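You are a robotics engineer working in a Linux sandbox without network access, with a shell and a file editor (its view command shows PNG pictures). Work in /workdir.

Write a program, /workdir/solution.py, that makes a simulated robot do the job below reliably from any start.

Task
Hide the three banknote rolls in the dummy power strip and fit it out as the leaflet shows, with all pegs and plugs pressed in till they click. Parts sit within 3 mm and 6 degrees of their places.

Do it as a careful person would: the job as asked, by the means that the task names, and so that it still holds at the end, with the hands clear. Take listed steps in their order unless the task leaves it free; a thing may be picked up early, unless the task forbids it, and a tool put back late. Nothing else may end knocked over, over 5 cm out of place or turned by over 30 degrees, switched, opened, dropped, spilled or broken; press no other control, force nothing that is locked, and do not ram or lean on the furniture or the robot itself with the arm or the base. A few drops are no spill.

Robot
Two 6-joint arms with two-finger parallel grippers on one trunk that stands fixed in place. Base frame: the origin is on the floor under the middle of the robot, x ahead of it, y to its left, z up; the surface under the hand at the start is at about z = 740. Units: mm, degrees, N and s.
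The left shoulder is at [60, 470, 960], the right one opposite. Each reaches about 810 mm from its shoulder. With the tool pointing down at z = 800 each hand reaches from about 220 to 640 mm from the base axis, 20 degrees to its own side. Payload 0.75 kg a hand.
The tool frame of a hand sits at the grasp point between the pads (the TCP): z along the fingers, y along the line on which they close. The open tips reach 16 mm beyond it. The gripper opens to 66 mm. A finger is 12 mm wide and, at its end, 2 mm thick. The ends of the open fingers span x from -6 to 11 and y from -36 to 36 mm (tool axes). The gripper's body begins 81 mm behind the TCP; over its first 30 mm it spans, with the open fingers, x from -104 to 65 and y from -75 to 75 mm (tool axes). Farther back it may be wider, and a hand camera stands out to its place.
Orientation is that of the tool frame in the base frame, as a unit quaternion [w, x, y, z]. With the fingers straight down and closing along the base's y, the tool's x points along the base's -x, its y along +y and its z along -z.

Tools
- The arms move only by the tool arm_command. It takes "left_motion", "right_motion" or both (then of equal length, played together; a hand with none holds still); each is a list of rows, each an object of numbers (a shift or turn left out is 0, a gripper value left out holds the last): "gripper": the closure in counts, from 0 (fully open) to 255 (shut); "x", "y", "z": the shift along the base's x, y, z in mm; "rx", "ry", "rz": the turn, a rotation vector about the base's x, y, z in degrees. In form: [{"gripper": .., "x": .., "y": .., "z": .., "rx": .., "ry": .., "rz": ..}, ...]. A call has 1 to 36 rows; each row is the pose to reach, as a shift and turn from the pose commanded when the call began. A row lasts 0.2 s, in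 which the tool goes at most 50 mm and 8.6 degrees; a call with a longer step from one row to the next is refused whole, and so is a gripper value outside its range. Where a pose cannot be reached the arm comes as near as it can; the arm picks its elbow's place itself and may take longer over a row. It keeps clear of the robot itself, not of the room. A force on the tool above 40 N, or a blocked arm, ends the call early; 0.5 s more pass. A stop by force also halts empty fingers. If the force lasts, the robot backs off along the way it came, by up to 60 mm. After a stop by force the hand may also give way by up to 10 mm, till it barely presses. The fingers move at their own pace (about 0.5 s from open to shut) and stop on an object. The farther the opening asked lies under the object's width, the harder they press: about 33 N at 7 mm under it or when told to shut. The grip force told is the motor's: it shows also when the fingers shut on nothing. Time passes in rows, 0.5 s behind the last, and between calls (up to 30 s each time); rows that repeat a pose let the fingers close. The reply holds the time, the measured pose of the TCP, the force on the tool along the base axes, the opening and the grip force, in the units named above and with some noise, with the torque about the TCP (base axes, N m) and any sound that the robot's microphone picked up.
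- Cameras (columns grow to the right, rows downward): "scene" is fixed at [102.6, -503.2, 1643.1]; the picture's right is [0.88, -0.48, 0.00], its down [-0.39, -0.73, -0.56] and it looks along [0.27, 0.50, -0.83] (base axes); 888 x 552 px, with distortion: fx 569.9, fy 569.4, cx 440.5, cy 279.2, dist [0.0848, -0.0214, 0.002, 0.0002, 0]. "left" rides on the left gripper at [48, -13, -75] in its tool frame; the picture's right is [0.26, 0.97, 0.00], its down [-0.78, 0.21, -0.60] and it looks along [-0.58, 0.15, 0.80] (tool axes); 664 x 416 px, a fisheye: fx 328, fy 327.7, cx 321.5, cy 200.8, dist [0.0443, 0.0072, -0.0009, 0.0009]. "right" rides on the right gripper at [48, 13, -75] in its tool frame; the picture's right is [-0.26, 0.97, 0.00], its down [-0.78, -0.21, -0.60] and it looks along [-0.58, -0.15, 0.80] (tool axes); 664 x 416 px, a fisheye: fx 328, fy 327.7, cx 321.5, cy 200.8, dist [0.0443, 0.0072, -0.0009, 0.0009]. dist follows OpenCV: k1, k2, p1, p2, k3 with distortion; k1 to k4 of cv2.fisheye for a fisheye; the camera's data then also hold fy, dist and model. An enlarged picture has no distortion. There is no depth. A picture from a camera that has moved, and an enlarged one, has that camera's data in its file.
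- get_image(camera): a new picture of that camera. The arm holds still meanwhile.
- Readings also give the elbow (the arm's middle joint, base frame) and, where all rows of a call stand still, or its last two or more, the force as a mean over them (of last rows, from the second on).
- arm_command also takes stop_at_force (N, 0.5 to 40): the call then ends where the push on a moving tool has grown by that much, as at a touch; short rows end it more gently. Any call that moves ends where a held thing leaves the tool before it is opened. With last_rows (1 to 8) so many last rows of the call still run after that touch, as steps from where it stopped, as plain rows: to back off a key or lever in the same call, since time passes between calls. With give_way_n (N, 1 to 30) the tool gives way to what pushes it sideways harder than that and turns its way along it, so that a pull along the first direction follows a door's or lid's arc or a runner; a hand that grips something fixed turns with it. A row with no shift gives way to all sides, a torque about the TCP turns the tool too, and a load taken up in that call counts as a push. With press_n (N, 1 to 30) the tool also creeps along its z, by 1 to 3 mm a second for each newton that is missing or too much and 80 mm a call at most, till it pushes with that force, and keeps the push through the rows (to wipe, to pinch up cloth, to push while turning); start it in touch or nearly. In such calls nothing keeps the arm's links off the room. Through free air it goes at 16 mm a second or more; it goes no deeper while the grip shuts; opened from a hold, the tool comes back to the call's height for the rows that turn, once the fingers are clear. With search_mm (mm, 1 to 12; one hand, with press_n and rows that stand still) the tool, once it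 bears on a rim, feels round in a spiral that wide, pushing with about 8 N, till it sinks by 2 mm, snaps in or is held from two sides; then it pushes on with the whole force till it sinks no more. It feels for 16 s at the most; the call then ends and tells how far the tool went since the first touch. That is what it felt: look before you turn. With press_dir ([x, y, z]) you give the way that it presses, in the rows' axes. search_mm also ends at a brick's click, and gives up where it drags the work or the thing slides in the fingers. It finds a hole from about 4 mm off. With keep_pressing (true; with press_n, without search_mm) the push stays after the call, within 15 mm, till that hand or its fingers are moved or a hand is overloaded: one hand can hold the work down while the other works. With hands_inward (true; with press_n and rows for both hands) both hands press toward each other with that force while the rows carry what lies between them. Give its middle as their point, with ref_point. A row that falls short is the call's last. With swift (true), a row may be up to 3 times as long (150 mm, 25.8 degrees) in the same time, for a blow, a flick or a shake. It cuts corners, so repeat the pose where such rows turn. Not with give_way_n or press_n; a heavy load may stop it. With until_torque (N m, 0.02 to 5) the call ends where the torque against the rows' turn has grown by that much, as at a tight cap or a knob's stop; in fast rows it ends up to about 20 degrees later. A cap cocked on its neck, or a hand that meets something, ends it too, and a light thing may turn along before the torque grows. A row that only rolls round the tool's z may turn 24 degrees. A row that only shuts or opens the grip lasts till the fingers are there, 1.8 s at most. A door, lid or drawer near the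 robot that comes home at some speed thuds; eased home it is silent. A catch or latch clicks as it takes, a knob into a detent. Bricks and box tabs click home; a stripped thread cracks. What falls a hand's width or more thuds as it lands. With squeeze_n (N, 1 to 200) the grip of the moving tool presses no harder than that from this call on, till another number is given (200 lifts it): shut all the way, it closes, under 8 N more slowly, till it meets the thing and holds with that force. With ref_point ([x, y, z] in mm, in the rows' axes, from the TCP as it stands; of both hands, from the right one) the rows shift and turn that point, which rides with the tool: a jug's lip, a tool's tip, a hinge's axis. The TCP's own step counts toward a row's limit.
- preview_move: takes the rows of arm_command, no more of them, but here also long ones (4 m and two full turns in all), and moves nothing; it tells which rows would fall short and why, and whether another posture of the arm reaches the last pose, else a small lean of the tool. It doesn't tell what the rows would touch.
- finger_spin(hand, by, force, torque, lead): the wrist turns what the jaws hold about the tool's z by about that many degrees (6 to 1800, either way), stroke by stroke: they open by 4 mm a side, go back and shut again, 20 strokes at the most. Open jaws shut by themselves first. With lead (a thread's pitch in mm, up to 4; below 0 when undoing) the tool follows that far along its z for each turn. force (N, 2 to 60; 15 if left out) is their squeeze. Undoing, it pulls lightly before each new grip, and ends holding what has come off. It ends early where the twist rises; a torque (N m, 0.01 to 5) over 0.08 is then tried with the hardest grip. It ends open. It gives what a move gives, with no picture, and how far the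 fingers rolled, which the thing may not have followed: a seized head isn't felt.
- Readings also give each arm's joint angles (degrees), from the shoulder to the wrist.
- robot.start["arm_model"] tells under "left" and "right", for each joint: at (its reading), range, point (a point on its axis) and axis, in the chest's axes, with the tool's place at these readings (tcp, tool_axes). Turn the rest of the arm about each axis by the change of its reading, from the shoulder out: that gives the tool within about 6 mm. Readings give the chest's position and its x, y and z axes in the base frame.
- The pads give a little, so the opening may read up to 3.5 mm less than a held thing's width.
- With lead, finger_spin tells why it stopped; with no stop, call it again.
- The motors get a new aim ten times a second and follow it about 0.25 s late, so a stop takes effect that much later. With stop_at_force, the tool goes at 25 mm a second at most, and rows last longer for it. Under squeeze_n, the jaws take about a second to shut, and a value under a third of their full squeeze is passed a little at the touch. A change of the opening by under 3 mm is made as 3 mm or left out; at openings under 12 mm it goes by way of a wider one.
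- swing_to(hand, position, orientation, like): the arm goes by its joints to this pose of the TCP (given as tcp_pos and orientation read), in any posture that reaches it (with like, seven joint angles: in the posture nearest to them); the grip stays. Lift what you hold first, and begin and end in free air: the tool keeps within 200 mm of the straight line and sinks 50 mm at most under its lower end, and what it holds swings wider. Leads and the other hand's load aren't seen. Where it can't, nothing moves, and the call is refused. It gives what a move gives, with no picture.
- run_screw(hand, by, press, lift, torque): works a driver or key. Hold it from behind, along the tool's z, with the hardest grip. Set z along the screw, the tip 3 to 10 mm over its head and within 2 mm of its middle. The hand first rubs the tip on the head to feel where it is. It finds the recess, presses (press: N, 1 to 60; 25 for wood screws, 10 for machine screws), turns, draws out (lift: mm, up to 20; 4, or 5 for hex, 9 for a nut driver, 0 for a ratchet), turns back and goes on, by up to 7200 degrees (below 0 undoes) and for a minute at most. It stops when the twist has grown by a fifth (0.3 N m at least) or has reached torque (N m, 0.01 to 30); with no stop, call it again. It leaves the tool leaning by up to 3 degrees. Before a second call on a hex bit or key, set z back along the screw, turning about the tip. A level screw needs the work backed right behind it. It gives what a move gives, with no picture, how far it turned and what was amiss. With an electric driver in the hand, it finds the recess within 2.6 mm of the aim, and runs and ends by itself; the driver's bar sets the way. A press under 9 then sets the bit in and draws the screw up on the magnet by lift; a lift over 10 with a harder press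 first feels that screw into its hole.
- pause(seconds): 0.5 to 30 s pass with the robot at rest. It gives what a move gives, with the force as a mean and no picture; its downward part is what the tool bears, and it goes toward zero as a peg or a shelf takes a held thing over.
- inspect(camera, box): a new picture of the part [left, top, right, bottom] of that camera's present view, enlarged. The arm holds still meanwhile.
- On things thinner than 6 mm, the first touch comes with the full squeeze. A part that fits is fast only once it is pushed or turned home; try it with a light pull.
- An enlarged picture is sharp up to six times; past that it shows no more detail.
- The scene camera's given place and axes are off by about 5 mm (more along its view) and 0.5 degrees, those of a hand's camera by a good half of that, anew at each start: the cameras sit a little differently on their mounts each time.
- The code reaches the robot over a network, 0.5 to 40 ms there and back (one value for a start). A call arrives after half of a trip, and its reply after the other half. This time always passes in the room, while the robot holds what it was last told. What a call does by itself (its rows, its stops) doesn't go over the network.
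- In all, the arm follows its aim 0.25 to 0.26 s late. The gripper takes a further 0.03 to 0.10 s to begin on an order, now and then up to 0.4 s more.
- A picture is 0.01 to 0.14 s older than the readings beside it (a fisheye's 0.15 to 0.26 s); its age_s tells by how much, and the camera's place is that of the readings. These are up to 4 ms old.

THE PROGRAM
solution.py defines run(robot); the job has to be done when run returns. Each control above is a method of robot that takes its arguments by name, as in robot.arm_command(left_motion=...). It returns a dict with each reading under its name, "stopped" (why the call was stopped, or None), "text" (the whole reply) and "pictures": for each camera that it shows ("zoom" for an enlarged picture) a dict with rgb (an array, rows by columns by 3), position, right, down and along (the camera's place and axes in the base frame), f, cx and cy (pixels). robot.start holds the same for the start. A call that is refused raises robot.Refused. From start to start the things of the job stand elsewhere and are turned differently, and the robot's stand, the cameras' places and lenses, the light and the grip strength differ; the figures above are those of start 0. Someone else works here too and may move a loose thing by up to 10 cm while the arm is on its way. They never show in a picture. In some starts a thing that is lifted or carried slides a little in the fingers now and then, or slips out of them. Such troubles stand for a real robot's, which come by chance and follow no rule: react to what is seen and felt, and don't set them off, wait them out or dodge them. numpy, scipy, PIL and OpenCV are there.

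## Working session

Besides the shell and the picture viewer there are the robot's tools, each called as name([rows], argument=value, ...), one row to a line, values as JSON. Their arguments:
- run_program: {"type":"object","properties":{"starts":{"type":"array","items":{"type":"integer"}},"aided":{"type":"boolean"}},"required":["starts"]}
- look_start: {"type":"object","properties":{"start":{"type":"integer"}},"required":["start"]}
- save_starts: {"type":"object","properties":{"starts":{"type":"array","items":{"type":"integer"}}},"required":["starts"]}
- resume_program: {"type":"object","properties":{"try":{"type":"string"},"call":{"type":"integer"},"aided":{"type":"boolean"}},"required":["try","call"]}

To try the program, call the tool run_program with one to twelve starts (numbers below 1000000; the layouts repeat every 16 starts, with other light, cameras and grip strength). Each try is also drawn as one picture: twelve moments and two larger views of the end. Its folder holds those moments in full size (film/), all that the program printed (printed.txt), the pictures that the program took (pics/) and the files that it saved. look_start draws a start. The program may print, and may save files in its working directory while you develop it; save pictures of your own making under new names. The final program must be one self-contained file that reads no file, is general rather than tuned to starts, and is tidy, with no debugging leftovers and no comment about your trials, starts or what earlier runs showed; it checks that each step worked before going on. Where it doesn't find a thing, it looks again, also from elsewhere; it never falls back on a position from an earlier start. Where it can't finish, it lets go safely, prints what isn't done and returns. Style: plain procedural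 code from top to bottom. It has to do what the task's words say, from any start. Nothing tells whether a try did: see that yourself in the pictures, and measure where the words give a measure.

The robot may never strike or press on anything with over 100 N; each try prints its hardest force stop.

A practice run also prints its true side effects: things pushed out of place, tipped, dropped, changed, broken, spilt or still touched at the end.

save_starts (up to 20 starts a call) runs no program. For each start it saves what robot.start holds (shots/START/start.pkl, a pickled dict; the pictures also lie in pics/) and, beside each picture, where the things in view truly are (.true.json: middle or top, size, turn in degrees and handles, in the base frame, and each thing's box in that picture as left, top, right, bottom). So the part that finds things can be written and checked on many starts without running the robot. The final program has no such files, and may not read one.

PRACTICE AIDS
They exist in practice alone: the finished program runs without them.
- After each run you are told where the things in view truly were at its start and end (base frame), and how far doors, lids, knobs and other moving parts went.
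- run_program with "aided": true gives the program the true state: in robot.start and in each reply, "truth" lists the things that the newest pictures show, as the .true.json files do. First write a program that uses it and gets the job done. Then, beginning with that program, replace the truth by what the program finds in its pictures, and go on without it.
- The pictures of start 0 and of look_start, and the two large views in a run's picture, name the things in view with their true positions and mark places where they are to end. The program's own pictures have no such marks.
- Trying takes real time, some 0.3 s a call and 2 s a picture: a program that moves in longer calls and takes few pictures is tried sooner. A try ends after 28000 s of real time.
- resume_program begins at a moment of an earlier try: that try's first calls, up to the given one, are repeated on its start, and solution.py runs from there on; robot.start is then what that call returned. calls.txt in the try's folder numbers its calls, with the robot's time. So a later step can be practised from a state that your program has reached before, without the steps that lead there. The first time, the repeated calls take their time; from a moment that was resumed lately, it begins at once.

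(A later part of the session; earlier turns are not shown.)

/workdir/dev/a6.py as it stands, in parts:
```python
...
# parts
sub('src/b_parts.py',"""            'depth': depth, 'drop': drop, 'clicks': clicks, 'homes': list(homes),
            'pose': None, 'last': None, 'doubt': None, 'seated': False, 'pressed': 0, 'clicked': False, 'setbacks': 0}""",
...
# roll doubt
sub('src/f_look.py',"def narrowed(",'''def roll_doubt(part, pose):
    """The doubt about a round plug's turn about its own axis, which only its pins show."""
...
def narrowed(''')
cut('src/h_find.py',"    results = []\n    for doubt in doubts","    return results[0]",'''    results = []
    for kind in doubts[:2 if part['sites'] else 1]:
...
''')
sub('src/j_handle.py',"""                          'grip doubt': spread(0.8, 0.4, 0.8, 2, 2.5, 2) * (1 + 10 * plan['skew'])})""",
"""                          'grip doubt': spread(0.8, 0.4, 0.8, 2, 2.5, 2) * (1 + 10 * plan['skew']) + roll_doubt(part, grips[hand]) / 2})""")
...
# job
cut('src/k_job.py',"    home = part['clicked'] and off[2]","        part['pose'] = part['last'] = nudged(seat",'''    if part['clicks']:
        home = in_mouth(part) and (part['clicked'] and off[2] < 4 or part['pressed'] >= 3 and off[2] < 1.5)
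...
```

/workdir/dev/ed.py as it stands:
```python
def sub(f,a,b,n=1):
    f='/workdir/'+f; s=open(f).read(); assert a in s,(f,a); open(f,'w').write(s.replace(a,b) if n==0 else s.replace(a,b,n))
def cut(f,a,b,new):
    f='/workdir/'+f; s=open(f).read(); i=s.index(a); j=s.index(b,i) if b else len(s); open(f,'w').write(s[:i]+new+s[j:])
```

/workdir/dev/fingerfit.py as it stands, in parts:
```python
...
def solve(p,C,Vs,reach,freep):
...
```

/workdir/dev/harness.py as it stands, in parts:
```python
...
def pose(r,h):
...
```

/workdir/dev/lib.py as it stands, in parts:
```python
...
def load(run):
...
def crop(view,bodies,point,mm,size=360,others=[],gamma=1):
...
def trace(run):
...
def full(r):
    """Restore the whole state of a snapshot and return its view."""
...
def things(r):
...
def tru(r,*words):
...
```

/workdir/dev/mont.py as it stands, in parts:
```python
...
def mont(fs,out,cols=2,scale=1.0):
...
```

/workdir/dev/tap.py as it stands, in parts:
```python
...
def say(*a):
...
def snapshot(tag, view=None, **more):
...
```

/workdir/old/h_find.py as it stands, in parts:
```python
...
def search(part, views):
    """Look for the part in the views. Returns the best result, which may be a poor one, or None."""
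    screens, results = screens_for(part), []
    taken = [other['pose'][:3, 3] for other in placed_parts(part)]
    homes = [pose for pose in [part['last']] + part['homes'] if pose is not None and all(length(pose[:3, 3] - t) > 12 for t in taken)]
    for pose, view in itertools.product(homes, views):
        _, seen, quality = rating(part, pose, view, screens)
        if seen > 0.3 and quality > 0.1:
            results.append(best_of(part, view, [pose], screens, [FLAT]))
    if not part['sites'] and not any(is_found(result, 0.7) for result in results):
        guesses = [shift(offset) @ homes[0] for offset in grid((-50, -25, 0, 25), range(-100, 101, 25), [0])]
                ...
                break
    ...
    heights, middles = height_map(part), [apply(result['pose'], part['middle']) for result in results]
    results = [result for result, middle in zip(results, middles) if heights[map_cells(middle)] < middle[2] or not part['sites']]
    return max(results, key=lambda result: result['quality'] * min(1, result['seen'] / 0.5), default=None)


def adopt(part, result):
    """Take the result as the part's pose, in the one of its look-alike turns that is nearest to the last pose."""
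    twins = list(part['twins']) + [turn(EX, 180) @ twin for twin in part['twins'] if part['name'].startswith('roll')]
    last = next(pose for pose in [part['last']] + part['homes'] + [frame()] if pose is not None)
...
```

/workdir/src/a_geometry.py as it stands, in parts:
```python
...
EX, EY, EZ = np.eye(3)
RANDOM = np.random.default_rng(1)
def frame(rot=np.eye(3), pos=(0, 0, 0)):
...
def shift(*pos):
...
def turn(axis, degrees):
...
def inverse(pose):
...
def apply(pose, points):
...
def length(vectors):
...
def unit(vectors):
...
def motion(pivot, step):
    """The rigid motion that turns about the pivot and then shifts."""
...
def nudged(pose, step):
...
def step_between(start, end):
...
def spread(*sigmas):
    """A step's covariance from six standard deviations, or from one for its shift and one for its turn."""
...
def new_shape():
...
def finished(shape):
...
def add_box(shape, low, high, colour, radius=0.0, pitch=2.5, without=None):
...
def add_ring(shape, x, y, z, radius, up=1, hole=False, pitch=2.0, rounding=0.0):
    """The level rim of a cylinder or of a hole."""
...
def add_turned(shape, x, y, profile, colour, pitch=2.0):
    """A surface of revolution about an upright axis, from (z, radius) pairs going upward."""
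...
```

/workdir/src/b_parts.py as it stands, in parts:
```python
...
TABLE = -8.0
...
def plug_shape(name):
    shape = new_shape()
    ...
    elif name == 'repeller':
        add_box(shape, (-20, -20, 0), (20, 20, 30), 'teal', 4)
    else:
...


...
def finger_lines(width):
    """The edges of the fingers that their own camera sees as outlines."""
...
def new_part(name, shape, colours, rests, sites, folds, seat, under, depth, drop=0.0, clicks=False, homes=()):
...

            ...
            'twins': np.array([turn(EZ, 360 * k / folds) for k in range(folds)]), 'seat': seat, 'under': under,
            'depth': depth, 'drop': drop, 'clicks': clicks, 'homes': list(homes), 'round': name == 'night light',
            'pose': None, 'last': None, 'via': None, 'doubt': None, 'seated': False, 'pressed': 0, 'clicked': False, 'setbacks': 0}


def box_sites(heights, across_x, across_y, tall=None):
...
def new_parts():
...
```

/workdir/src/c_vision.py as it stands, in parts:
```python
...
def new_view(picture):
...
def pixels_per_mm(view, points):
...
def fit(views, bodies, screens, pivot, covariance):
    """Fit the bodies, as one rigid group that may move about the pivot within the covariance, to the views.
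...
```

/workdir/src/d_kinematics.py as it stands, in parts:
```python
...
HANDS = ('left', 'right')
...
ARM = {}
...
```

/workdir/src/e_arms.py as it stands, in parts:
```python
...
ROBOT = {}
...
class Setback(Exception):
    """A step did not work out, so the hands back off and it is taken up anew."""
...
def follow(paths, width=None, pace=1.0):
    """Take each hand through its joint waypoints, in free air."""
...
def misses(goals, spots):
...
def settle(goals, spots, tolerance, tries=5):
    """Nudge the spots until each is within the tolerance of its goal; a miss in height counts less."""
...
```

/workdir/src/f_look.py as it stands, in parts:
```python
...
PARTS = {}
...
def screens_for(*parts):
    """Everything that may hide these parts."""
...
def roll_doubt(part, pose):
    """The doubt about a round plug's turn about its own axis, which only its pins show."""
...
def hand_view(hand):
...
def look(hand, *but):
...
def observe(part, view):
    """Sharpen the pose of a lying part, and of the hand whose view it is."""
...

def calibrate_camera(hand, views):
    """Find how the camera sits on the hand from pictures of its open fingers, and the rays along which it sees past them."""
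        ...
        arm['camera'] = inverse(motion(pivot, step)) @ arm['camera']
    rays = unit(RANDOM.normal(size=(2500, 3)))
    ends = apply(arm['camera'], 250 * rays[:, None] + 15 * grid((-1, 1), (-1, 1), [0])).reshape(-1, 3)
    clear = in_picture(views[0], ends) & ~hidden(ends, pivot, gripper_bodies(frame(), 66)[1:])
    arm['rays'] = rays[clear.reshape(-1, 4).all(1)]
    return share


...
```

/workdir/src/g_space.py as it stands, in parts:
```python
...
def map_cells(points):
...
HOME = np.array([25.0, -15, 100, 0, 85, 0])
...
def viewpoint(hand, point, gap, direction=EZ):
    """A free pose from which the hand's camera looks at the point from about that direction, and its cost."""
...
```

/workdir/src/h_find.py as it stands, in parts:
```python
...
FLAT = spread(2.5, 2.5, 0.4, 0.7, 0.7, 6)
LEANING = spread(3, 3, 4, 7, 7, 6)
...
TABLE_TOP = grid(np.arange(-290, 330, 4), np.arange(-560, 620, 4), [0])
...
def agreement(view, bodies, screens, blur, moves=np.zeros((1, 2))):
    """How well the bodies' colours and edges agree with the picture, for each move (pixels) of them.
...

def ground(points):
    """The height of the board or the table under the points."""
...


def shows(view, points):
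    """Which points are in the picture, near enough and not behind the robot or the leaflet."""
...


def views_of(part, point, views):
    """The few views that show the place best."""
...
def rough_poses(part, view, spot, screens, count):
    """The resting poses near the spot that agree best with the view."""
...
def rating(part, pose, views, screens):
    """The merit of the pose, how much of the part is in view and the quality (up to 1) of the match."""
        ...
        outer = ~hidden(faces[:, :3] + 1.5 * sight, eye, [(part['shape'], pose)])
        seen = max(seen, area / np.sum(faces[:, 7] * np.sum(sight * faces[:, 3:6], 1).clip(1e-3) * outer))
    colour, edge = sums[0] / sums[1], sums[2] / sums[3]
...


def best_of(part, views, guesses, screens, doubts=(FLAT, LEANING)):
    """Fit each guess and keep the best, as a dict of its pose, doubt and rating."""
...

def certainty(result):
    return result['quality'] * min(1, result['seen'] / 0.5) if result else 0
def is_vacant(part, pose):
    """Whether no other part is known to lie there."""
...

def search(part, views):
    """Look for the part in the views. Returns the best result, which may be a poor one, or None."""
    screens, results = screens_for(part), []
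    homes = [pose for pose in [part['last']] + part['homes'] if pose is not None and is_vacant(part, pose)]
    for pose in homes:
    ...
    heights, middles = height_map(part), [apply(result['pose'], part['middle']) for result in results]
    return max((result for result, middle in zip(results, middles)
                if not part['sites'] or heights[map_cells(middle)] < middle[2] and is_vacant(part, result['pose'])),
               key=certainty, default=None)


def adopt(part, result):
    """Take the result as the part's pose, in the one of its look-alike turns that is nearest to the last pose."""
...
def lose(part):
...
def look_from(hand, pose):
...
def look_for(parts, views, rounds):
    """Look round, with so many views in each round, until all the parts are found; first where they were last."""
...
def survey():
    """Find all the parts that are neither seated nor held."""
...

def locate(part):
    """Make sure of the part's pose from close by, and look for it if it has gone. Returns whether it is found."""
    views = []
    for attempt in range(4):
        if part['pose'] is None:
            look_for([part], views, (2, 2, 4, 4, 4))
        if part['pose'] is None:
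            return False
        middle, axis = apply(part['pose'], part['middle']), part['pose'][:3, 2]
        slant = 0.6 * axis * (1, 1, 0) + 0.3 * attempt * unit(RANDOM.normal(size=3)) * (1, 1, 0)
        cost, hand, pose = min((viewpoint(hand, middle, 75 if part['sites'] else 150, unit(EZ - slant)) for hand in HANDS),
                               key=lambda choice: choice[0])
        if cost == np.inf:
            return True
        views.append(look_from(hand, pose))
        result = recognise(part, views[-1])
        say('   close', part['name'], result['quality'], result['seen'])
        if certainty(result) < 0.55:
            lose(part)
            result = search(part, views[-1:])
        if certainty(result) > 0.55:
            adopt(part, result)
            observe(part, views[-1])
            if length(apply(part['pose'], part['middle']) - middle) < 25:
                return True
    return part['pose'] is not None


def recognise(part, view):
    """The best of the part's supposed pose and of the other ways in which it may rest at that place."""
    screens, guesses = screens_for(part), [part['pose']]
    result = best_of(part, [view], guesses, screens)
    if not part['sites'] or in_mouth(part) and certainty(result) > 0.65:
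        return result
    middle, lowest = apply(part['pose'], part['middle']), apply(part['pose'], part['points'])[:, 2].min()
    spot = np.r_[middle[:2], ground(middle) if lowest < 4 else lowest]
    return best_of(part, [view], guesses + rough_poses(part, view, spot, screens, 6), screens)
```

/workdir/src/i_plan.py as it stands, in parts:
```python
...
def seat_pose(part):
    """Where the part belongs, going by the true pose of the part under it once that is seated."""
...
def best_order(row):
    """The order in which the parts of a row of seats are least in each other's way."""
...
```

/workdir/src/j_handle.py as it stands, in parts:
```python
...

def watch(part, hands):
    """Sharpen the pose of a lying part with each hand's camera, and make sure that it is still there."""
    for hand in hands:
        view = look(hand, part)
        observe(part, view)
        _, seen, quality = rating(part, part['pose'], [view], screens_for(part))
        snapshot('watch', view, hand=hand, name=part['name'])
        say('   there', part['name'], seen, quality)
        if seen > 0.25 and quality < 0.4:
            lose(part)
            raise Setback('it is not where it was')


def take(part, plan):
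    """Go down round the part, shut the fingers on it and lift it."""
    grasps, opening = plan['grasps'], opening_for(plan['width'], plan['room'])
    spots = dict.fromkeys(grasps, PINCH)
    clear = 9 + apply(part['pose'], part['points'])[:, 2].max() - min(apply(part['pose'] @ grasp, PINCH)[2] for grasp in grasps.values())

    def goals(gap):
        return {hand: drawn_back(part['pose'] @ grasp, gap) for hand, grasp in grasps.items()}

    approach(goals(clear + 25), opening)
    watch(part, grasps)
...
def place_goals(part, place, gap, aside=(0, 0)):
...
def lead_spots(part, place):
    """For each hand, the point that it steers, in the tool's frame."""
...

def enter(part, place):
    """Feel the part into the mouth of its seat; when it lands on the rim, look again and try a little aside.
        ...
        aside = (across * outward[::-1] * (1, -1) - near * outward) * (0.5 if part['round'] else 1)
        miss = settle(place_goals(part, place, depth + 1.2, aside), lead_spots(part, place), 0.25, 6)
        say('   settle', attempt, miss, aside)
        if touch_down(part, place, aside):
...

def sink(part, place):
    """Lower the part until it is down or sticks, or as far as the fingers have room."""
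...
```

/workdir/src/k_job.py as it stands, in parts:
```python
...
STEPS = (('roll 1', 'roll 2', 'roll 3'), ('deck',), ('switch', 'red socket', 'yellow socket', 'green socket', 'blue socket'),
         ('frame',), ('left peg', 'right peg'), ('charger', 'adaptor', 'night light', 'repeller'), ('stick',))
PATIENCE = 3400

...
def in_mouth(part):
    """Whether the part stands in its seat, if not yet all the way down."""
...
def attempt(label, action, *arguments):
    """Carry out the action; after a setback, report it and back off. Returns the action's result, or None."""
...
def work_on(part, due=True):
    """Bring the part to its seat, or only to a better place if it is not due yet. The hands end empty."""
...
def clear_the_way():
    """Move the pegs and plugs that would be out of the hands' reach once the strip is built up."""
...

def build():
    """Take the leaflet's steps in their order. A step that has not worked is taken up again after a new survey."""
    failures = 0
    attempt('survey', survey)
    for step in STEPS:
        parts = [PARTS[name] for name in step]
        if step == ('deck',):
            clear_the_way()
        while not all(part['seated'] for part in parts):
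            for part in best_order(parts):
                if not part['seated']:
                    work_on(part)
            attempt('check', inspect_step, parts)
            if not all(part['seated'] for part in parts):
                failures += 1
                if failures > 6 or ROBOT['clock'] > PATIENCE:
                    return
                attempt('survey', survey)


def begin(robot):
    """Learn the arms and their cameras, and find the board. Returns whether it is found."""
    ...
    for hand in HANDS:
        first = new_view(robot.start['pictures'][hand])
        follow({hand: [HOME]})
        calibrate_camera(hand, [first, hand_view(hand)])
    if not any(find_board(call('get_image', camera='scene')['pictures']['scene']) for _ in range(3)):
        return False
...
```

```bash
cd /workdir/dev; export OMP_NUM_THREADS=1; cat > t.py <<'E'
from lib import *
R=[r for r in trace('028_start8') if r['view'] is not None and 1044<=r['call']<1300 and r['tag'] in('watch','at')]
print([(r['call'],r['tag']) for r in R])
W=[r for r in R if r['tag']=='watch']
ims=[]
for r in [R[0],W[0],W[1],W[5],W[6]]:
    v=full(r); p=PARTS['repeller']; pose=p['pose'] if p['pose'] is not None else p['last']; pt=apply(pose,p['middle'])
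    for b in ([],[(p['shape'],pose)]):
        im=cv2.resize(crop(v,b,pt,45,260,gamma=.8),(260,260)); cv2.putText(im,'#%d'%r['call'],(4,14),0,.5,(0,255,0),1); ims.append(im)
    blur=max(1.3,0.8*pixels_per_mm(v,pose[:3,3]))
    print(r['call'],agreement(v,[(p['shape'],pose)],screens_for(p),blur),pt,pose[:3,2],tru(r,'repeller'))
mont(ims[0::2]+ims[1::2],'v.png',5,1)
E
python t.py
```

```text
[(1046, 'at'), (1048, 'watch'), (1052, 'at'), (1054, 'at'), (1056, 'at'), (1058, 'watch'), (1062, 'at'), (1064, 'at'), (1066, 'at'), (1068, 'watch'), (1073, 'at'), (1076, 'at'), (1079, 'at'), (1082, 'at'), (1084, 'at'), (1086, 'at'), (1089, 'at'), (1091, 'at'), (1093, 'at'), (1095, 'at'), (1097, 'at'), (1099, 'at'), (1101, 'at'), (1103, 'at'), (1105, 'at'), (1108, 'at'), (1111, 'at'), (1113, 'watch'), (1117, 'at'), (1119, 'at'), (1121, 'at'), (1123, 'watch'), (1127, 'at'), (1129, 'at'), (1131, 'at'), (1133, 'watch'), (1138, 'at'), (1141, 'at'), (1144, 'at'), (1147, 'at'), (1149, 'at'), (1151, 'at'), (1154, 'at'), (1156, 'at'), (1158, 'at'), (1160, 'at'), (1162, 'at'), (1164, 'at'), (1166, 'at'), (1168, 'at'), (1170, 'at'), (1173, 'at'), (1176, 'at'), (1178, 'watch'), (1183, 'watch'), (1229, 'watch'), (1231, 'at'), (1233, 'watch'), (1251, 'watch'), (1253, 'at'), (1255, 'watch'), (1274, 'watch'), (1277, 'at'), (1280, 'at'), (1283, 'at'), (1285, 'watch'), (1288, 'watch')]
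1046 (array([0.75]), np.float64(1329.3865198083834), array([0.7]), np.float64(187.17276167484934)) [-105.97 -208.05   19.93] [-0.75  0.66 -0.01] [('repeller', [[428.0, -163.0, 768.0], -19.0, 90, [748.0, 788.0]])]
1048 (array([0.82]), np.float64(831.0952602896422), array([0.24]), np.float64(67.3786395768551)) [-107.44 -207.08   17.38] [-0.76  0.65  0.03] [('repeller', [[428.0, -163.0, 768.0], -19.0, 90, [748.0, 788.0]])]
1058 (array([0.63]), np.float64(1048.5482971233916), array([0.26]), np.float64(78.39378496429661)) [-107.48 -207.18   17.45] [-0.76  0.65  0.02] [('repeller', [[428.0, -163.0, 768.0], -19.0, 90, [748.0, 788.0]])]
1133 (array([0.73]), np.float64(1164.9843318586245), array([0.29]), np.float64(81.25900874221485)) [-107.33 -207.45   17.9 ] [-0.76  0.65  0.01] [('repeller', [[428.0, -163.0, 768.0], -19.0, 90, [748.0, 788.0]])]
1178 (array([0.56]), np.float64(1089.2786386383239), array([0.51]), np.float64(155.2771155405815)) [-107.12 -207.28   17.92] [-0.76  0.65  0.02] [('repeller', [[428.0, -163.0, 768.0], -19.0, 90, [748.0, 788.0]])]
```

View /workdir/dev/v.png

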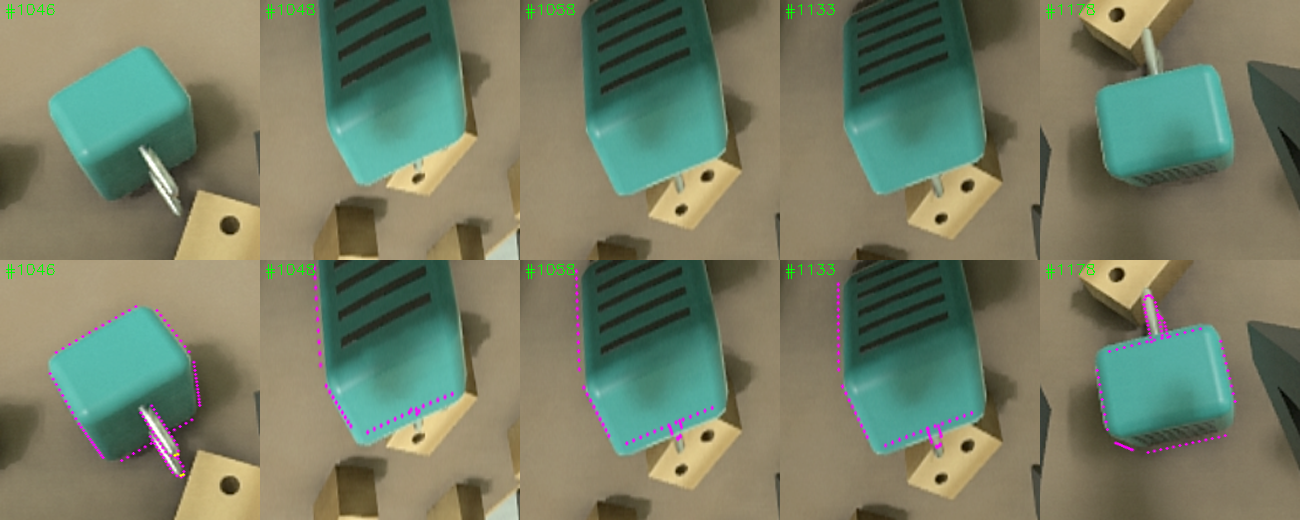

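```bash
cd /workdir/dev; export OMP_NUM_THREADS=1; cat > t.py <<'E'
from lib import *
import collections
keep=[]; st=collections.defaultdict(list)
for run in sorted(glob.glob('/workdir/runs/02[78]_*')):
    run=run.split('/')[-1]; R=[r for r in trace(run) if r['view'] is not None]
    if not PARTS: PARTS.update(new_parts())
    for a,b in zip(R,R[1:]):
        if a['tag']=='at' and b['tag']=='watch':
            p=PARTS[b['name']]; pose=b['parts'][b['name']]['pose']
            if pose is None or not p['sites']: continue
            pts=apply(pose,p['points']); h=(pts[:,2]-ground(pts)).min()
            if h<8 and 'roll' not in b['name']:
                st[b['name'].split()[-1]].append(h); keep.append((run,a,b))
for k,v in st.items(): print(k,len(v),np.round(np.percentile(v,[0,10,50,90,100]),1))
pickle.dump(keep,open('closes.pkl','wb'))
E
python t.py
```

```text
socket 104 [-17.2  -2.7  -0.2   0.8   2.3]
switch 17 [-0.5 -0.4 -0.1  0.1  0.6]
peg 57 [-0.3 -0.2  0.1  0.2  0.4]
charger 34 [-1.2 -0.8 -0.4 -0.   1.1]
light 29 [-1.4 -0.3  0.2  0.9  2.4]
adaptor 28 [-1.6 -1.2 -0.4 -0.2 -0. ]
repeller 30 [-3.2 -2.9 -1.3 -0.5  0. ]
stick 26 [-1.2  0.2  2.1  3.1  4.1]
```

```bash
cd /workdir/dev; export OMP_NUM_THREADS=1; cat > t.py <<'E'
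from lib import *
K=pickle.load(open('closes.pkl','rb'))
def rep(half,top,rad,pin):
    shape=new_shape()
    for side in (-1,1):
        add_turned(shape,0,9.5*side,[(-19,0.8),(-17,pin),(0,pin)],'grey',1.5); add_ring(shape,0,9.5*side,-19,0.8,-1,pitch=1)
    add_box(shape,(-half,-half,0),(half,half,top),'teal',rad); return finished(shape)
V=[]
for run,a,b in K:
    if b['name']=='repeller':
        v=full(a); V.append((v,b['parts']['repeller']['pose'],screens_for(PARTS['repeller']),run))
p=PARTS['repeller']
for args in [(20,30,4,2),(20,30,5,2),(20,30,6,2),(19.6,30,4,2),(19.6,29.5,4,2),(20,29,4,2),(19.6,29.5,5,2)]:
    sh=rep(*args); out=[]
    for v,pose,scr,run in V:
        cov=LEANING+v['doubt']
        step,_,n,share=fit([v],[(sh,pose)],scr,pose[:3,3],cov)
        q=nudged(pose,step); pts=apply(q,p['points'])
        out.append((share,apply(q,p['middle'])[2]-ground(apply(q,p['middle']))-(20 if abs(q[2,2])<.2 else 15 if q[2,2]<-.9 else np.nan),rating(dict(p,shape=sh),q,[v],scr)[2]))
    out=np.array(out); print(args,np.nanmean(out,0),np.nanstd(out[:,1]),np.isfinite(out[:,1]).sum())
print([(r[-7:],round(pose[2,2],2)) for _,pose,_,r in V])
E
python t.py
```

```text
(20, 30, 4, 2) [ 0.86 -1.98  0.9 ] 0.6620383897061335 30
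(20, 30, 5, 2) [ 0.85 -0.89  0.9 ] 0.9410421681123773 30
(20, 30, 6, 2) [0.84 0.33 0.89] 0.9660314589391454 30
(19.6, 30, 4, 2) [ 0.85 -0.53  0.9 ] 0.8377570984711353 30
(19.6, 29.5, 4, 2) [0.86 0.09 0.9 ] 0.8099760005138916 30
(20, 29, 4, 2) [ 0.85 -1.19  0.89] 1.0921105618205165 30
(19.6, 29.5, 5, 2) [0.85 1.34 0.9 ] 1.1192009723129717 30
[('_start0', np.float64(0.04)), ('_start1', np.float64(0.01)), ('start10', np.float64(0.02)), ('_start2', np.float64(-0.0)), ('_start3', np.float64(0.02)), ('_start3', np.float64(0.03)), ('_start3', np.float64(-0.0)), ('_start4', np.float64(0.0)), ('_start5', np.float64(0.01)), ('start11', np.float64(-0.0)), ('start12', np.float64(-0.0)), ('start14', np.float64(0.02)), ('start15', np.float64(0.0)), ('_start5', np.float64(0.01)), ('_start5', np.float64(-0.0)), ('_start5', np.float64(0.0)), ('_start5', np.float64(-0.0)), ('_start5', np.float64(0.01)), ('_start6', np.float64(0.0)), ('_start6', np.float64(0.03)), ('_start7', np.float64(0.03)), ('_start8', np.float64(0.03)), ('_start8', np.float64(0.02)), ('_start8', np.float64(0.02)), ('_start8', np.float64(0.02)), ('_start8', np.float64(0.02)), ('_start8', np.float64(0.01)), ('_start8', np.float64(0.02)), ('_start9', np.float64(-0.01)), ('_start9', np.float64(-0.0))]
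```

```bash
cd /workdir/dev; export OMP_NUM_THREADS=1; cat > t.py <<'E'
from lib import *
K=pickle.load(open('closes.pkl','rb'))
ims=[]
for run,a,b in K:
    if b['name']=='stick':
        v=full(a); p=PARTS['stick']; pose=b['parts']['stick']['pose']; pts=apply(pose,p['points'])
        print(run,a['call'],pose[2,:3],(pts[:,2]-ground(pts)).min().round(1),apply(pose,p['middle']),[ (t.get('size'),t.get('middle'),t.get('z'), ) for t in things(a) if 'lamp' in t['name'] or 'stick' in t['name']][:1], tru(a,'USB')[:1])
        if len(ims)<10: ims.append(cv2.resize(crop(v,[(p['shape'],pose)],apply(pose,p['middle']),35,260,gamma=.8),(260,260)))
mont(ims,'v.png',5,1)
E
python t.py | cut -c1-220
```

```text
027_start0 1167 [-0.    0.01  1.  ] 3.3 [-169.92 -364.72   32.91] [] []
027_start1 1241 [-0.   -0.02  1.  ] 2.2 [-169.9  -365.78   31.8 ] [] []
027_start1 1275 [-0.  1.  0.] 0.1 [-141.55  -50.84    8.61] [([18.0, 9.0, 57.0], None, None)] []
027_start10 1188 [-0. -0.  1.] 2.2 [-169.9  -365.28   31.7 ] [] []
027_start10 1225 [-0. -1.  0.] 0.3 [-180.75    1.      8.87] [] []
027_start2 969 [-0.    0.01  1.  ] 2.2 [-169.89 -365.12   31.79] [] []
027_start2 1000 [ 0.  1. -0.] 0.7 [-99.97 -98.64   9.2 ] [] []
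027_start3 1257 [-0. -0.  1.] 2.3 [-169.91 -365.23   31.83] [] []
027_start3 1289 [-0.01 -1.    0.  ] 0.5 [-179.95    0.13    9.09] [] []
027_start4 1387 [-0.01 -0.01  1.  ] 3.4 [-169.78 -365.5    32.98] [] []
027_start4 1423 [ 0.01 -1.   -0.02] 0.7 [-179.48   -1.15    9.66] [] []
027_start5 1806 [-0.    0.02  1.  ] 2.6 [-169.96 -364.92   32.17] [] []
027_start5 1879 [-0.01  1.    0.  ] 0.3 [-158.69  -41.99    8.84] [] []
028_start11 958 [-0.  0.  1.] 2.1 [-170.05 -365.08   31.64] [] []
028_start11 988 [-0.01  1.    0.  ] 0.3 [-160.49  -49.9     8.91] [] []
028_start12 947 [0.   0.01 1.  ] 2.2 [-169.9  -365.08   31.76] [([18.0, 9.0, 57.0], None, None)] []
028_start15 948 [-0. -0.  1.] 2.0 [-170.06 -365.55   31.52] [] []
028_start15 976 [-0.01  1.    0.  ] 0.8 [-150.18  -49.65    9.3 ] [] []
028_start5 1164 [0.01 0.01 1.  ] 4.1 [-169.65 -364.52   33.75] [] []
028_start5 1197 [-0.  1.  0.] 0.1 [-159.4   -51.57    8.66] [] []
028_start7 1072 [-0.    0.01  1.  ] 2.3 [-170.01 -365.12   31.85] [([18.0, 9.0, 57.0], None, None)] []
028_start7 1104 [-0.01  1.    0.01] 0.8 [-159.1   -50.02    9.46] [([18.0, 9.0, 57.0], None, None)] []
028_start8 1283 [0.   0.01 1.  ] 2.3 [-169.86 -364.91   31.84] [([18.0, 9.0, 57.0], None, None)] []
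028_start8 1313 [0.   1.   0.01] 0.5 [-150.37  -59.99    9.14] [([18.0, 9.0, 57.0], None, None)] []
028_start9 1248 [0.   0.12 0.99] 2.9 [-169.96 -362.52   32.94] [] []
028_start9 1277 [-0.    1.   -0.07] -1.2 [-178.3   -99.64    8.97] [] []
```

View /workdir/dev/v.png

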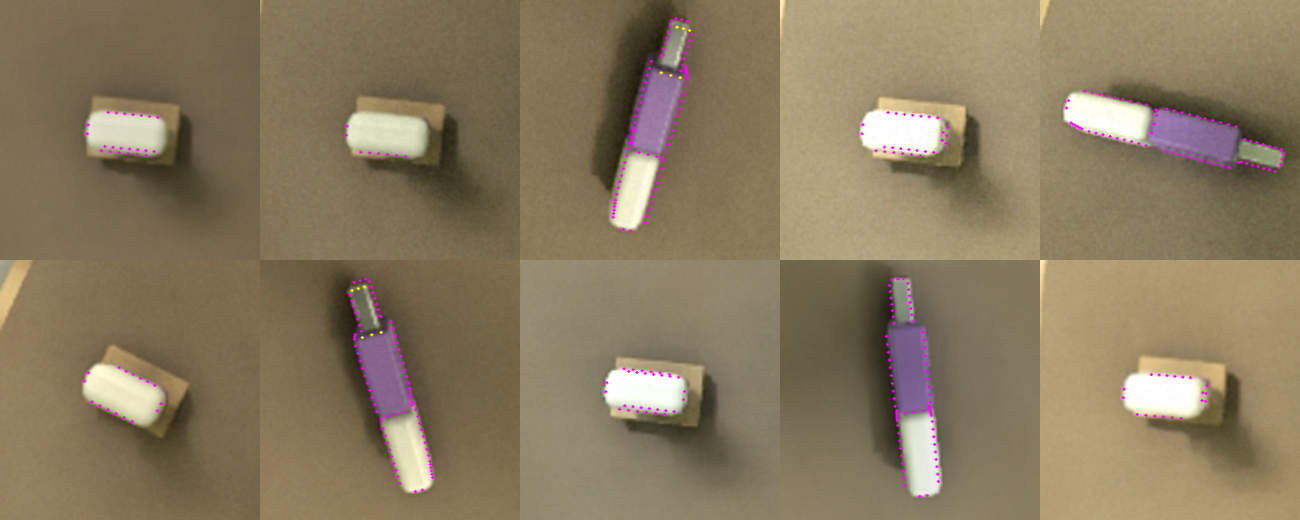

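```bash
cd /workdir/dev; export OMP_NUM_THREADS=1; cat > t.py <<'E'
from lib import *
import collections,re
st=collections.defaultdict(list); th=collections.defaultdict(list)
for f in sorted(glob.glob('/workdir/runs/02[78]_*/log.txt')):
    if '028_start13' in f or '028_start14' in f: continue
    for l in open(f):
        w=l.split()
        if w and w[0]=='close': st[w[-3] if not w[-3].isdigit() else 'roll'].append(float(w[-2])*min(1,float(w[-1])/.5))
        if w and w[0]=='there' and float(w[-2])>.25: th[w[-3] if not w[-3].isdigit() else 'roll'].append(float(w[-1]))
for k,v in st.items(): print(k,len(v),np.round(np.percentile(v,[0,5,15,50,90]),2),' watch',len(th[k]),np.round(np.percentile(th[k],[0,5,15,50,90]),2))
K=pickle.load(open('closes.pkl','rb')); ims=[]
for run,a,b in K:
    if b['name']=='switch' and len(ims)<10:
        v=full(b); p=PARTS['switch']; pose=p['pose']
        ims.append(cv2.resize(crop(v,[],apply(pose,p['middle']),35,260,gamma=.7),(260,260)))
mont(ims,'v.png',5,1)
E
python t.py | cut -c1-220
```

```text
roll 57 [0.81 0.85 0.87 0.88 0.93]  watch 162 [0.63 0.73 0.79 0.89 0.95]
deck 81 [0.95 0.99 1.05 1.08 1.09]  watch 96 [-0.58  0.88  0.95  0.99  1.02]
socket 103 [-0.52  0.86  0.91  0.96  1.  ]  watch 257 [-0.72  0.71  0.84  0.94  0.99]
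switch 16 [0.92 0.94 0.94 0.97 0.99]  watch 46 [-0.72  0.73  0.89  0.96  1.  ]
frame 16 [0.86 0.89 0.94 0.96 1.04]  watch 94 [0.82 0.88 0.93 0.99 1.02]
peg 57 [0.76 0.8  0.87 0.91 0.96]  watch 143 [0.31 0.83 0.88 0.93 0.98]
charger 33 [0.8  0.83 0.86 0.9  0.95]  watch 77 [-0.5   0.53  0.73  0.88  0.98]
light 29 [0.75 0.82 0.87 0.9  0.93]  watch 73 [0.46 0.73 0.79 0.9  0.99]
adaptor 27 [0.62 0.87 0.88 0.9  0.93]  watch 68 [0.56 0.79 0.87 0.97 1.03]
repeller 34 [0.8  0.81 0.85 0.89 0.97]  watch 73 [0.21 0.26 0.4  0.82 0.94]
stick 26 [0.68 0.76 0.8  0.91 0.98]  watch 65 [0.49 0.53 0.65 0.88 0.97]
```

View /workdir/dev/v.png

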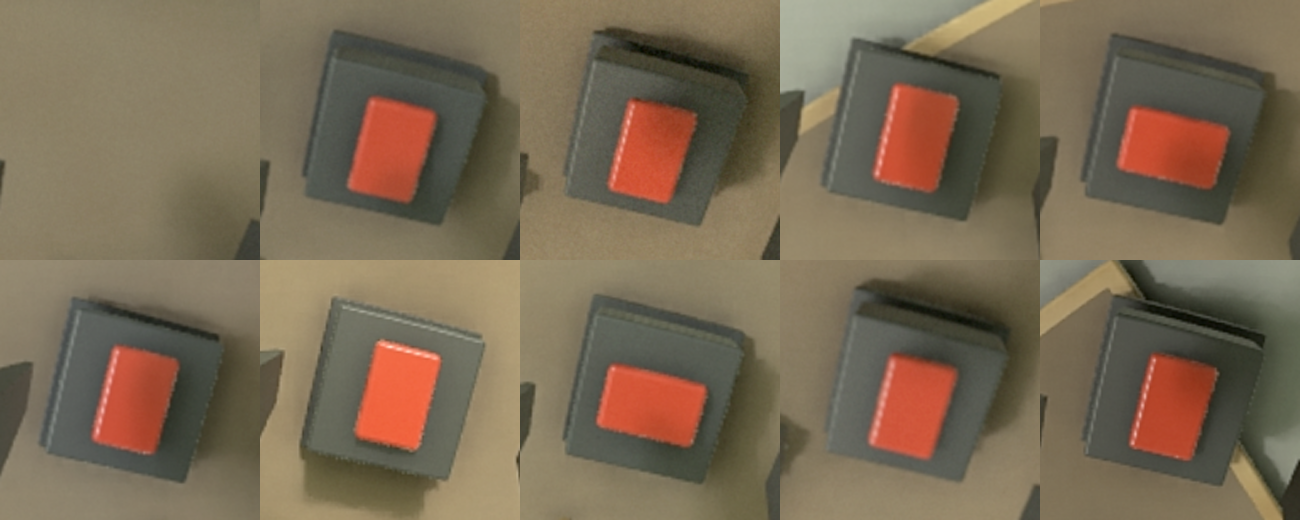

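```bash
cd /workdir/dev; cat > a7.py <<'E'
from ed import *
# shapes
sub('src/b_parts.py',"add_box(shape, (-20, -20, 0), (20, 20, 30), 'teal', 4)","add_box(shape, (-19.7, -19.7, 0), (19.7, 19.7, 29.7), 'teal', 4)")
sub('src/b_parts.py',"""            'depth': depth, 'drop': drop, 'clicks': clicks, 'homes': list(homes), 'round': name == 'night light',
            'pose': None, 'last': None, 'via': None, 'doubt': None, 'seated': False, 'pressed': 0, 'clicked': False, 'setbacks': 0}""",
"""            'depth': depth, 'drop': drop, 'clicks': clicks, 'homes': list(homes),
            'round': name == 'night light', 'square': name.endswith(('switch', 'socket', 'repeller')),
            'pose': None, 'last': None, 'via': None, 'doubt': None,
            'seated': False, 'pressed': 0, 'clicked': False, 'setbacks': 0}""")
# camera calibration
cut('src/f_look.py','def calibrate_camera','    rays = unit(RANDOM','''def calibrate_camera(hand, picture):
    """Find how the camera sits on the hand from pictures of its open fingers, and the rays along which it sees past them."""
    arm, views = ARM[hand], [new_view(picture)]
    pivot, fingers = arm['camera'][:3, 3], [(finger_lines(arm['width']), frame())]
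    for roll in (0, 45, -45):
        follow({hand: [HOME + (0, 0, 0, 0, 0, roll)]})
        views = [dict(view, pose=arm['camera'], screens=[]) for view in views + [hand_view(hand)]]
        step, _, _, share = max((fit(views, fingers, [], pivot, spread(4.5, 0.3)) for _ in range(10)), key=lambda found: found[3])
        say('   camera', hand, share, step)
        if share > 0.9:
            break
    if share > 0.4:
        arm['camera'] = inverse(motion(pivot, step)) @ arm['camera']
''')
sub('src/f_look.py',"""    arm['rays'] = rays[clear.reshape(-1, 4).all(1)]
    return share
""","""    arm['rays'] = rays[clear.reshape(-1, 4).all(1)]
""")
sub('src/k_job.py',"""        first = new_view(robot.start['pictures'][hand])
        follow({hand: [HOME]})
        calibrate_camera(hand, [first, hand_view(hand)])
""","""        calibrate_camera(hand, robot.start['pictures'][hand])
""")
# finding
sub('src/h_find.py',"seen = max(seen, area / np.sum(faces[:, 7] * np.sum(sight * faces[:, 3:6], 1).clip(1e-3) * outer))",
 "seen = max(seen, area / (1 + np.sum(faces[:, 7] * np.sum(sight * faces[:, 3:6], 1).clip(0) * outer)))")
cut('src/h_find.py','def ground(points)','def shows','''def ground(points, inset=0):
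    """The height of the board or the table under the points; a rim of the board as wide as the inset counts as table."""
    return np.where((np.abs(points[..., 0] + 75) < 159 - inset) & (np.abs(points[..., 1]) < 419 - inset), 0.0, TABLE)


''')
cut('src/h_find.py','def best_of','def certainty','''def fitted(part, views, guess, screens, kind):
    """Fit the part from one guess, with one kind of doubt. Returns a dict of its pose, doubt and rating.

    A view shows distance poorly, so a pose that has sunk into the ground is drawn up along the line of sight.
    """
    doubt = kind + roll_doubt(part, guess)
    covariance = doubt + views[0]['doubt'] / len(views)
    step = fit(views, [(part['shape'], guess)], screens, guess[:3, 3], covariance)[0]
    worth, seen, quality = rating(part, nudged(guess, step), views, screens)
    pose = nudged(guess, doubt @ np.linalg.solve(covariance, step))
    points, sight = apply(pose, part['points']), unit(views[0]['pose'][:3, 3] - pose[:3, 3])
    sunk = np.clip(np.max(ground(points, 4) - points[:, 2]), 0, 4)
    return {'merit': worth - 0.06 * abs(worth) * (kind is LEANING), 'seen': seen, 'quality': quality,
            'pose': shift(sight * sunk / max(sight[2], 0.6)) @ pose, 'guess': guess, 'doubt': doubt, 'kind': kind}


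def best_of(part, views, guesses, screens, kinds=(FLAT, LEANING)):
    """Fit each guess and keep the best; a square part is also tried a quarter turn on."""
    results = []
    for kind in kinds[:2 if part['sites'] else 1]:
        results += [fitted(part, views, guess, screens, kind) for guess in guesses]
        results.sort(key=lambda result: -result['merit'])
        guesses = [result['guess'] for result in results[:3]]
    best = results[0]
    if part['square']:
        crosswise = fitted(part, views, best['pose'] @ turn(EZ, 90), screens, best['kind'])
        best = crosswise if crosswise['quality'] > best['quality'] + 0.02 else best
    return best


''')
sub('src/h_find.py','''def search(part, views):
    """Look for the part in the views. Returns the best result, which may be a poor one, or None."""
    screens, results = screens_for(part), []
''','''def seat_guesses(part):
    """The ways in which the part may stand in its seat, if it was last near that."""
    seat = seat_pose(part)
    ready = part['under'] is None or PARTS[part['under']]['seated']
    near = part['last'] is not None and length(part['last'][:2, 3] - seat[:2, 3]) < 60
    return [shift(0, 0, height) @ seat for height in np.arange(0, part['depth'] - 2, 6) if ready and near and part['sites']]


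def search(part, views):
    """Look for the part in the views. Returns the best result, which may be a poor one, or None."""
    screens, results = screens_for(part), []
    some = views_of(part, apply(seat_pose(part), part['middle']), views) if seat_guesses(part) else []
    if some:
        results.append(best_of(part, some, seat_guesses(part), screens))
''')
cut('src/h_find.py','def locate(part)',None,'''def locate(part):
    """Make sure of the part's pose from close by, and look for it if it has gone. Returns whether it is found.

    The look comes from the side that shows the part's pins or holes; a poor match gets a second look from elsewhere.
    """
    views = []
    for again in range(4):
        if part['pose'] is None:
            look_for([part], views, (2, 2, 4, 4, 4))
        if part['pose'] is None:
            return False
        middle, telling = apply(part['pose'], part['middle']), part['pose'][:3, 2] * (-1 if part['clicks'] else 1)
        slant = 0.6 * telling * (1, 1, 0) + 0.4 * min(2, again + part['setbacks']) * unit(RANDOM.normal(size=3) * (1, 1, 0))
        cost, hand, pose = min((viewpoint(hand, middle, 75 if part['sites'] else 150, unit(EZ + slant)) for hand in HANDS),
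                               key=lambda choice: choice[0])
        if cost == np.inf:
            return True
        views.append(look_from(hand, pose))
        result = recognise(part, views[-1])
        say('   close', part['name'], result['quality'], result['seen'])
        if certainty(result) < 0.55:
            lose(part)
            result = search(part, views[-1:])
        if certainty(result) > 0.55:
            adopt(part, result)
            observe(part, views[-1])
            if length(apply(part['pose'], part['middle']) - middle) < 25 and certainty(result) > 0.8 - 0.1 * again:
                return True
    return part['pose'] is not None


def recognise(part, view):
    """The best of the part's supposed pose and of the other ways in which it may rest at that place."""
    screens, guesses = screens_for(part), [part['pose']]
    result = best_of(part, [view], guesses, screens)
    if not part['sites'] or in_mouth(part) and certainty(result) > 0.65:
        return result
    middle, lowest = apply(part['pose'], part['middle']), apply(part['pose'], part['points'])[:, 2].min()
    spot = np.r_[middle[:2], ground(middle) if lowest < 4 else lowest]
    return best_of(part, [view], guesses + seat_guesses(part) + rough_poses(part, view, spot, screens, 6), screens)
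''')
cut('src/j_handle.py','def watch(part','def take(part','''def watch(part, hands):
    """Sharpen the pose of a lying part with each hand's camera, and make sure that it still lies there that way."""
    for hand in hands:
        view, screens = look(hand, part), screens_for(part)
        observe(part, view)
        _, seen, quality = rating(part, part['pose'], [view], screens)
        say('   there', part['name'], seen, quality)
        if seen > 0.25 and quality < 0.55 and part['sites']:
            result = fitted(part, [view], part['pose'], screens, LEANING)
            say('   refit', result['quality'], step_between(part['pose'], result['pose']))
            if result['quality'] > max(0.65, quality + 0.2):
                part['pose'], part['doubt'], quality = result['pose'], result['doubt'], result['quality']
                observe(part, view)
        snapshot('watch', view, hand=hand, name=part['name'])
        if seen > 0.25 and quality < 0.4:
            lose(part)
            raise Setback('it is not where it was')
        if part['square'] and rating(part, part['pose'] @ turn(EZ, 90), [view], screens)[2] > quality + 0.06:
            part['pose'] = part['last'] = part['pose'] @ turn(EZ, 90)
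            raise Setback('it lies crosswise')


''')
sub('src/j_handle.py',"        miss = settle(place_goals(part, place, depth + 1.2, aside), lead_spots(part, place), 0.25, 6)\n        say('   settle', attempt, miss, aside)",
"        settle(place_goals(part, place, depth + 1.2, aside), lead_spots(part, place), 0.25, 6)\n        say('   settle', attempt, misses(place_goals(part, place, depth + 1.2, aside), lead_spots(part, place)), aside)")
cut('src/k_job.py','def build()','def begin','''def build():
    """Take the leaflet's steps in their order. A step that has not worked is taken up again after a new survey."""
    failures, steps = 0, [[PARTS[name] for name in step] for step in STEPS]
    attempt('survey', survey)
    while failures < 7 and ROBOT['clock'] < PATIENCE and not all(part['seated'] for part in PARTS.values()):
        k, parts = next((k, parts) for k, parts in enumerate(steps) if not all(part['seated'] for part in parts))
        if STEPS[k] == ('deck',):
            clear_the_way()
        for part in best_order([part for part in parts if not part['seated']]):
            work_on(part)
        left_open = not parts[0]['sites'] and not parts[0]['seated']
        attempt('check', inspect_step, steps[k - 1] if left_open else parts)
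        if not all(part['seated'] for part in parts):
            failures += 1
            attempt('survey', survey)


''')
E
python a7.py && grep -n "best_order" -A14 ../src/i_plan.py | head -20
```

```text
193:def best_order(row):
194-    """The order in which the parts of a row of seats are least in each other's way."""
195-    if len(row) < 4:
196-        return row
197-    costs, totals = {}, {}
198-    for order in itertools.permutations(range(len(row))):
199-        keys = [(k, tuple(j for j in (k - 1, k + 1) if j in order[:n])) for n, k in enumerate(order)]
200-        for k, beside in set(keys) - set(costs):
201-            costs[k, beside] = cost_after(row[k], [row[j] for j in beside])
202-        totals[order] = sum(costs[key] for key in keys)
203-    return [row[k] for k in min(totals, key=totals.get)]
```

```bash
cd /workdir/dev; cat > a8.py <<'E'
from ed import *
sub('src/k_job.py',"""        for part in best_order([part for part in parts if not part['seated']]):
            work_on(part)
""","""        for part in best_order(parts):
            if not part['seated']:
                work_on(part)
""")
sub('src/h_find.py',"""    screens, results = screens_for(part), []
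    some = views_of(part, apply(seat_pose(part), part['middle']), views) if seat_guesses(part) else []
    if some:
        results.append(best_of(part, some, seat_guesses(part), screens))
""","""    screens, results = screens_for(part), []
""")
sub('src/h_find.py',"""    return max((result for result, middle in zip(results, middles)
                if not part['sites'] or heights[map_cells(middle)] < middle[2] and is_vacant(part, result['pose'])),
               key=certainty, default=None)
""","""    results = [result for result, middle in zip(results, middles)
               if not part['sites'] or heights[map_cells(middle)] < middle[2] and is_vacant(part, result['pose'])]
    some = views_of(part, apply(seat_pose(part), part['middle']), views) if seat_guesses(part) else []
    if some:
        results.append(best_of(part, some, seat_guesses(part), screens))
    return max(results, key=certainty, default=None)
""")
s=open('/workdir/src/j_handle.py').read(); i=s.index('def enter('); j=s.index('def sink(')
open('/workdir/src/j_handle.py','w').write(s[:i]+s[i:j].replace('attempt','k')+s[j:])
sub('src/k_job.py','PATIENCE = 3400','PATIENCE = 4200')
E
python a8.py && export OMP_NUM_THREADS=1 && cat > t.py <<'E'
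from lib import *
def say(*a): pass
def snapshot(*a,**k): pass
def test(run,name,lo,hi,words):
    R=[r for r in trace(run) if r['view'] is not None and lo<=r['call']<hi]
    n=0
    for a,b in zip(R,R[1:]):
        if a['tag']=='at' and b['tag']=='watch' and b['name']==name and n<5:
            n+=1; v=full(a); p=PARTS[name]; v['shown']=shows(v,TABLE_TOP+10*EZ)
            if p['pose'] is None: continue
            t=time.time(); res=recognise(p,v)
            print(run,a['call'],'q %.2f seen %.2f'%(res['quality'],res['seen']),apply(res['pose'],p['middle']),'z',res['pose'][:3,2],'y',res['pose'][:3,1],'old y',b['parts'][name]['pose'][:3,1],'%.1fs'%(time.time()-t),tru(a,*words))
            adopt(p,res); observe(p,v); keep={k:p[k] for k in('pose','doubt')}
            v=full(b); p.update(keep); observe(p,v)
            print('     watch',[np.round(rating(p,p['pose']@turn(EZ,k),[v],screens_for(p))[1:],2) for k in (0,90)],apply(p['pose'],p['middle']))
test('028_start6','yellow socket',0,3000,['yellow'])
test('028_start8','repeller',0,3000,['repeller'])
test('028_start14','charger',0,3000,['charger'])
E
python t.py | cut -c1-230
```

```text
028_start6 322 q 0.95 seen 1.00 [105.79 306.04   6.35] z [0.21 0.01 0.98] y [-0.05 -1.    0.02] old y [-0.98  0.05  0.21] 0.5s [('insert', [[634.0, 356.0, 756.0], 87.0, 12, [740.0, 772.0]])]
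     watch [array([0.94, 0.88]), array([0.94, 0.78])] [105.71 306.08   5.84]
028_start8 1046 q 0.93 seen 1.00 [-106.54 -208.25   19.83] z [-0.76  0.65  0.01] y [ 0.   -0.01  1.  ] old y [-0.01  0.04 -1.  ] 0.6s [('repeller', [[428.0, -163.0, 768.0], -19.0, 90, [748.0, 788.0]])]
     watch [array([0.68, 0.8 ]), array([0.68, 0.81])] [-106.41 -207.99   19.69]
028_start8 1056 q 0.94 seen 1.00 [-106.51 -207.71   20.05] z [-0.75  0.66  0.02] y [-0.01  0.02 -1.  ] old y [-0.01  0.03 -1.  ] 0.6s [('repeller', [[428.0, -163.0, 768.0], -19.0, 90, [748.0, 788.0]])]
     watch [array([0.86, 0.83]), array([0.86, 0.86])] [-105.87 -208.06   20.04]
028_start8 1066 q 0.96 seen 1.00 [-106.45 -207.84   19.97] z [-0.75  0.66  0.01] y [-0.    0.02 -1.  ] old y [-0.    0.02 -1.  ] 0.6s [('repeller', [[428.0, -163.0, 768.0], -19.0, 90, [748.0, 788.0]])]
     watch [array([0.72, 0.81]), array([0.72, 0.83])] [-106.04 -208.01   19.94]
028_start8 1111 q 0.92 seen 1.00 [-106.65 -208.19   19.79] z [-0.76  0.65  0.  ] y [-0. -0.  1.] old y [-0.02  0.01 -1.  ] 0.6s [('repeller', [[428.0, -163.0, 768.0], -19.0, 90, [748.0, 788.0]])]
     watch [array([0.71, 0.81]), array([0.71, 0.85])] [-106.26 -208.15   19.81]
028_start8 1121 q 0.91 seen 1.00 [-106.6  -207.76   19.78] z [-0.76  0.65  0.01] y [-0.    0.01 -1.  ] old y [-0.01  0.01 -1.  ] 0.6s [('repeller', [[428.0, -163.0, 768.0], -19.0, 90, [748.0, 788.0]])]
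     watch [array([0.64, 0.82]), array([0.63, 0.84])] [-106.48 -208.01   19.75]
028_start14 796 q 0.85 seen 1.00 [  -0.32 -301.59   13.3 ] z [0.33 0.94 0.01] y [-0.94  0.33 -0.01] old y [-0.94  0.33 -0.  ] 0.6s [('charger', [[575.0, -308.0, 761.0], 161.0, 90, [748.0, 774.0]])]
     watch [array([0.96, 0.97]), array([0.94, 0.1 ])] [  -0.39 -301.4    13.07]
028_start14 832 q 0.84 seen 1.00 [-178.97  -78.53   13.19] z [-0.01  1.    0.01] y [-1.   -0.01 -0.  ] old y [-1.   -0.01  0.  ] 0.6s [('charger', [[399.0, -87.0, 761.0], -179.0, 90, [748.0, 774.0]])]
     watch [array([0.74, 0.98]), array([ 0.71, -0.04])] [-179.06  -78.45   13.03]
028_start14 1241 q 0.75 seen 0.94 [ 5.25 51.13 75.61] z [-0.01  1.    0.01] y [-1.   -0.01  0.02] old y [-1.   -0.01  0.  ] 0.6s [('charger', [[578.0, 52.0, 825.0], 90.0, 2, [794.0, 855.0]])]
     watch [array([0.71, 0.17]), array([0.68, 0.24])] [ 4.71 50.95 75.73]
028_start14 1252 q 0.77 seen 0.92 [ 5.33 49.87 76.82] z [-0.  1. -0.] y [-1. -0.  0.] old y [-1.   -0.01  0.  ] 0.6s [('charger', [[578.0, 52.0, 825.0], 90.0, 2, [794.0, 855.0]])]
     watch [array([0.71, 0.17]), array([0.67, 0.09])] [ 4.97 49.94 76.86]
028_start14 1263 q 0.77 seen 0.97 [ 5.46 49.21 71.8 ] z [-0.01  1.    0.03] y [-1.   -0.01  0.  ] old y [-1.   -0.01  0.  ] 0.6s [('charger', [[578.0, 52.0, 825.0], 90.0, 2, [794.0, 855.0]])]
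     watch [array([0.77, 0.35]), array([0.71, 0.19])] [ 5.5  49.1  71.17]
```

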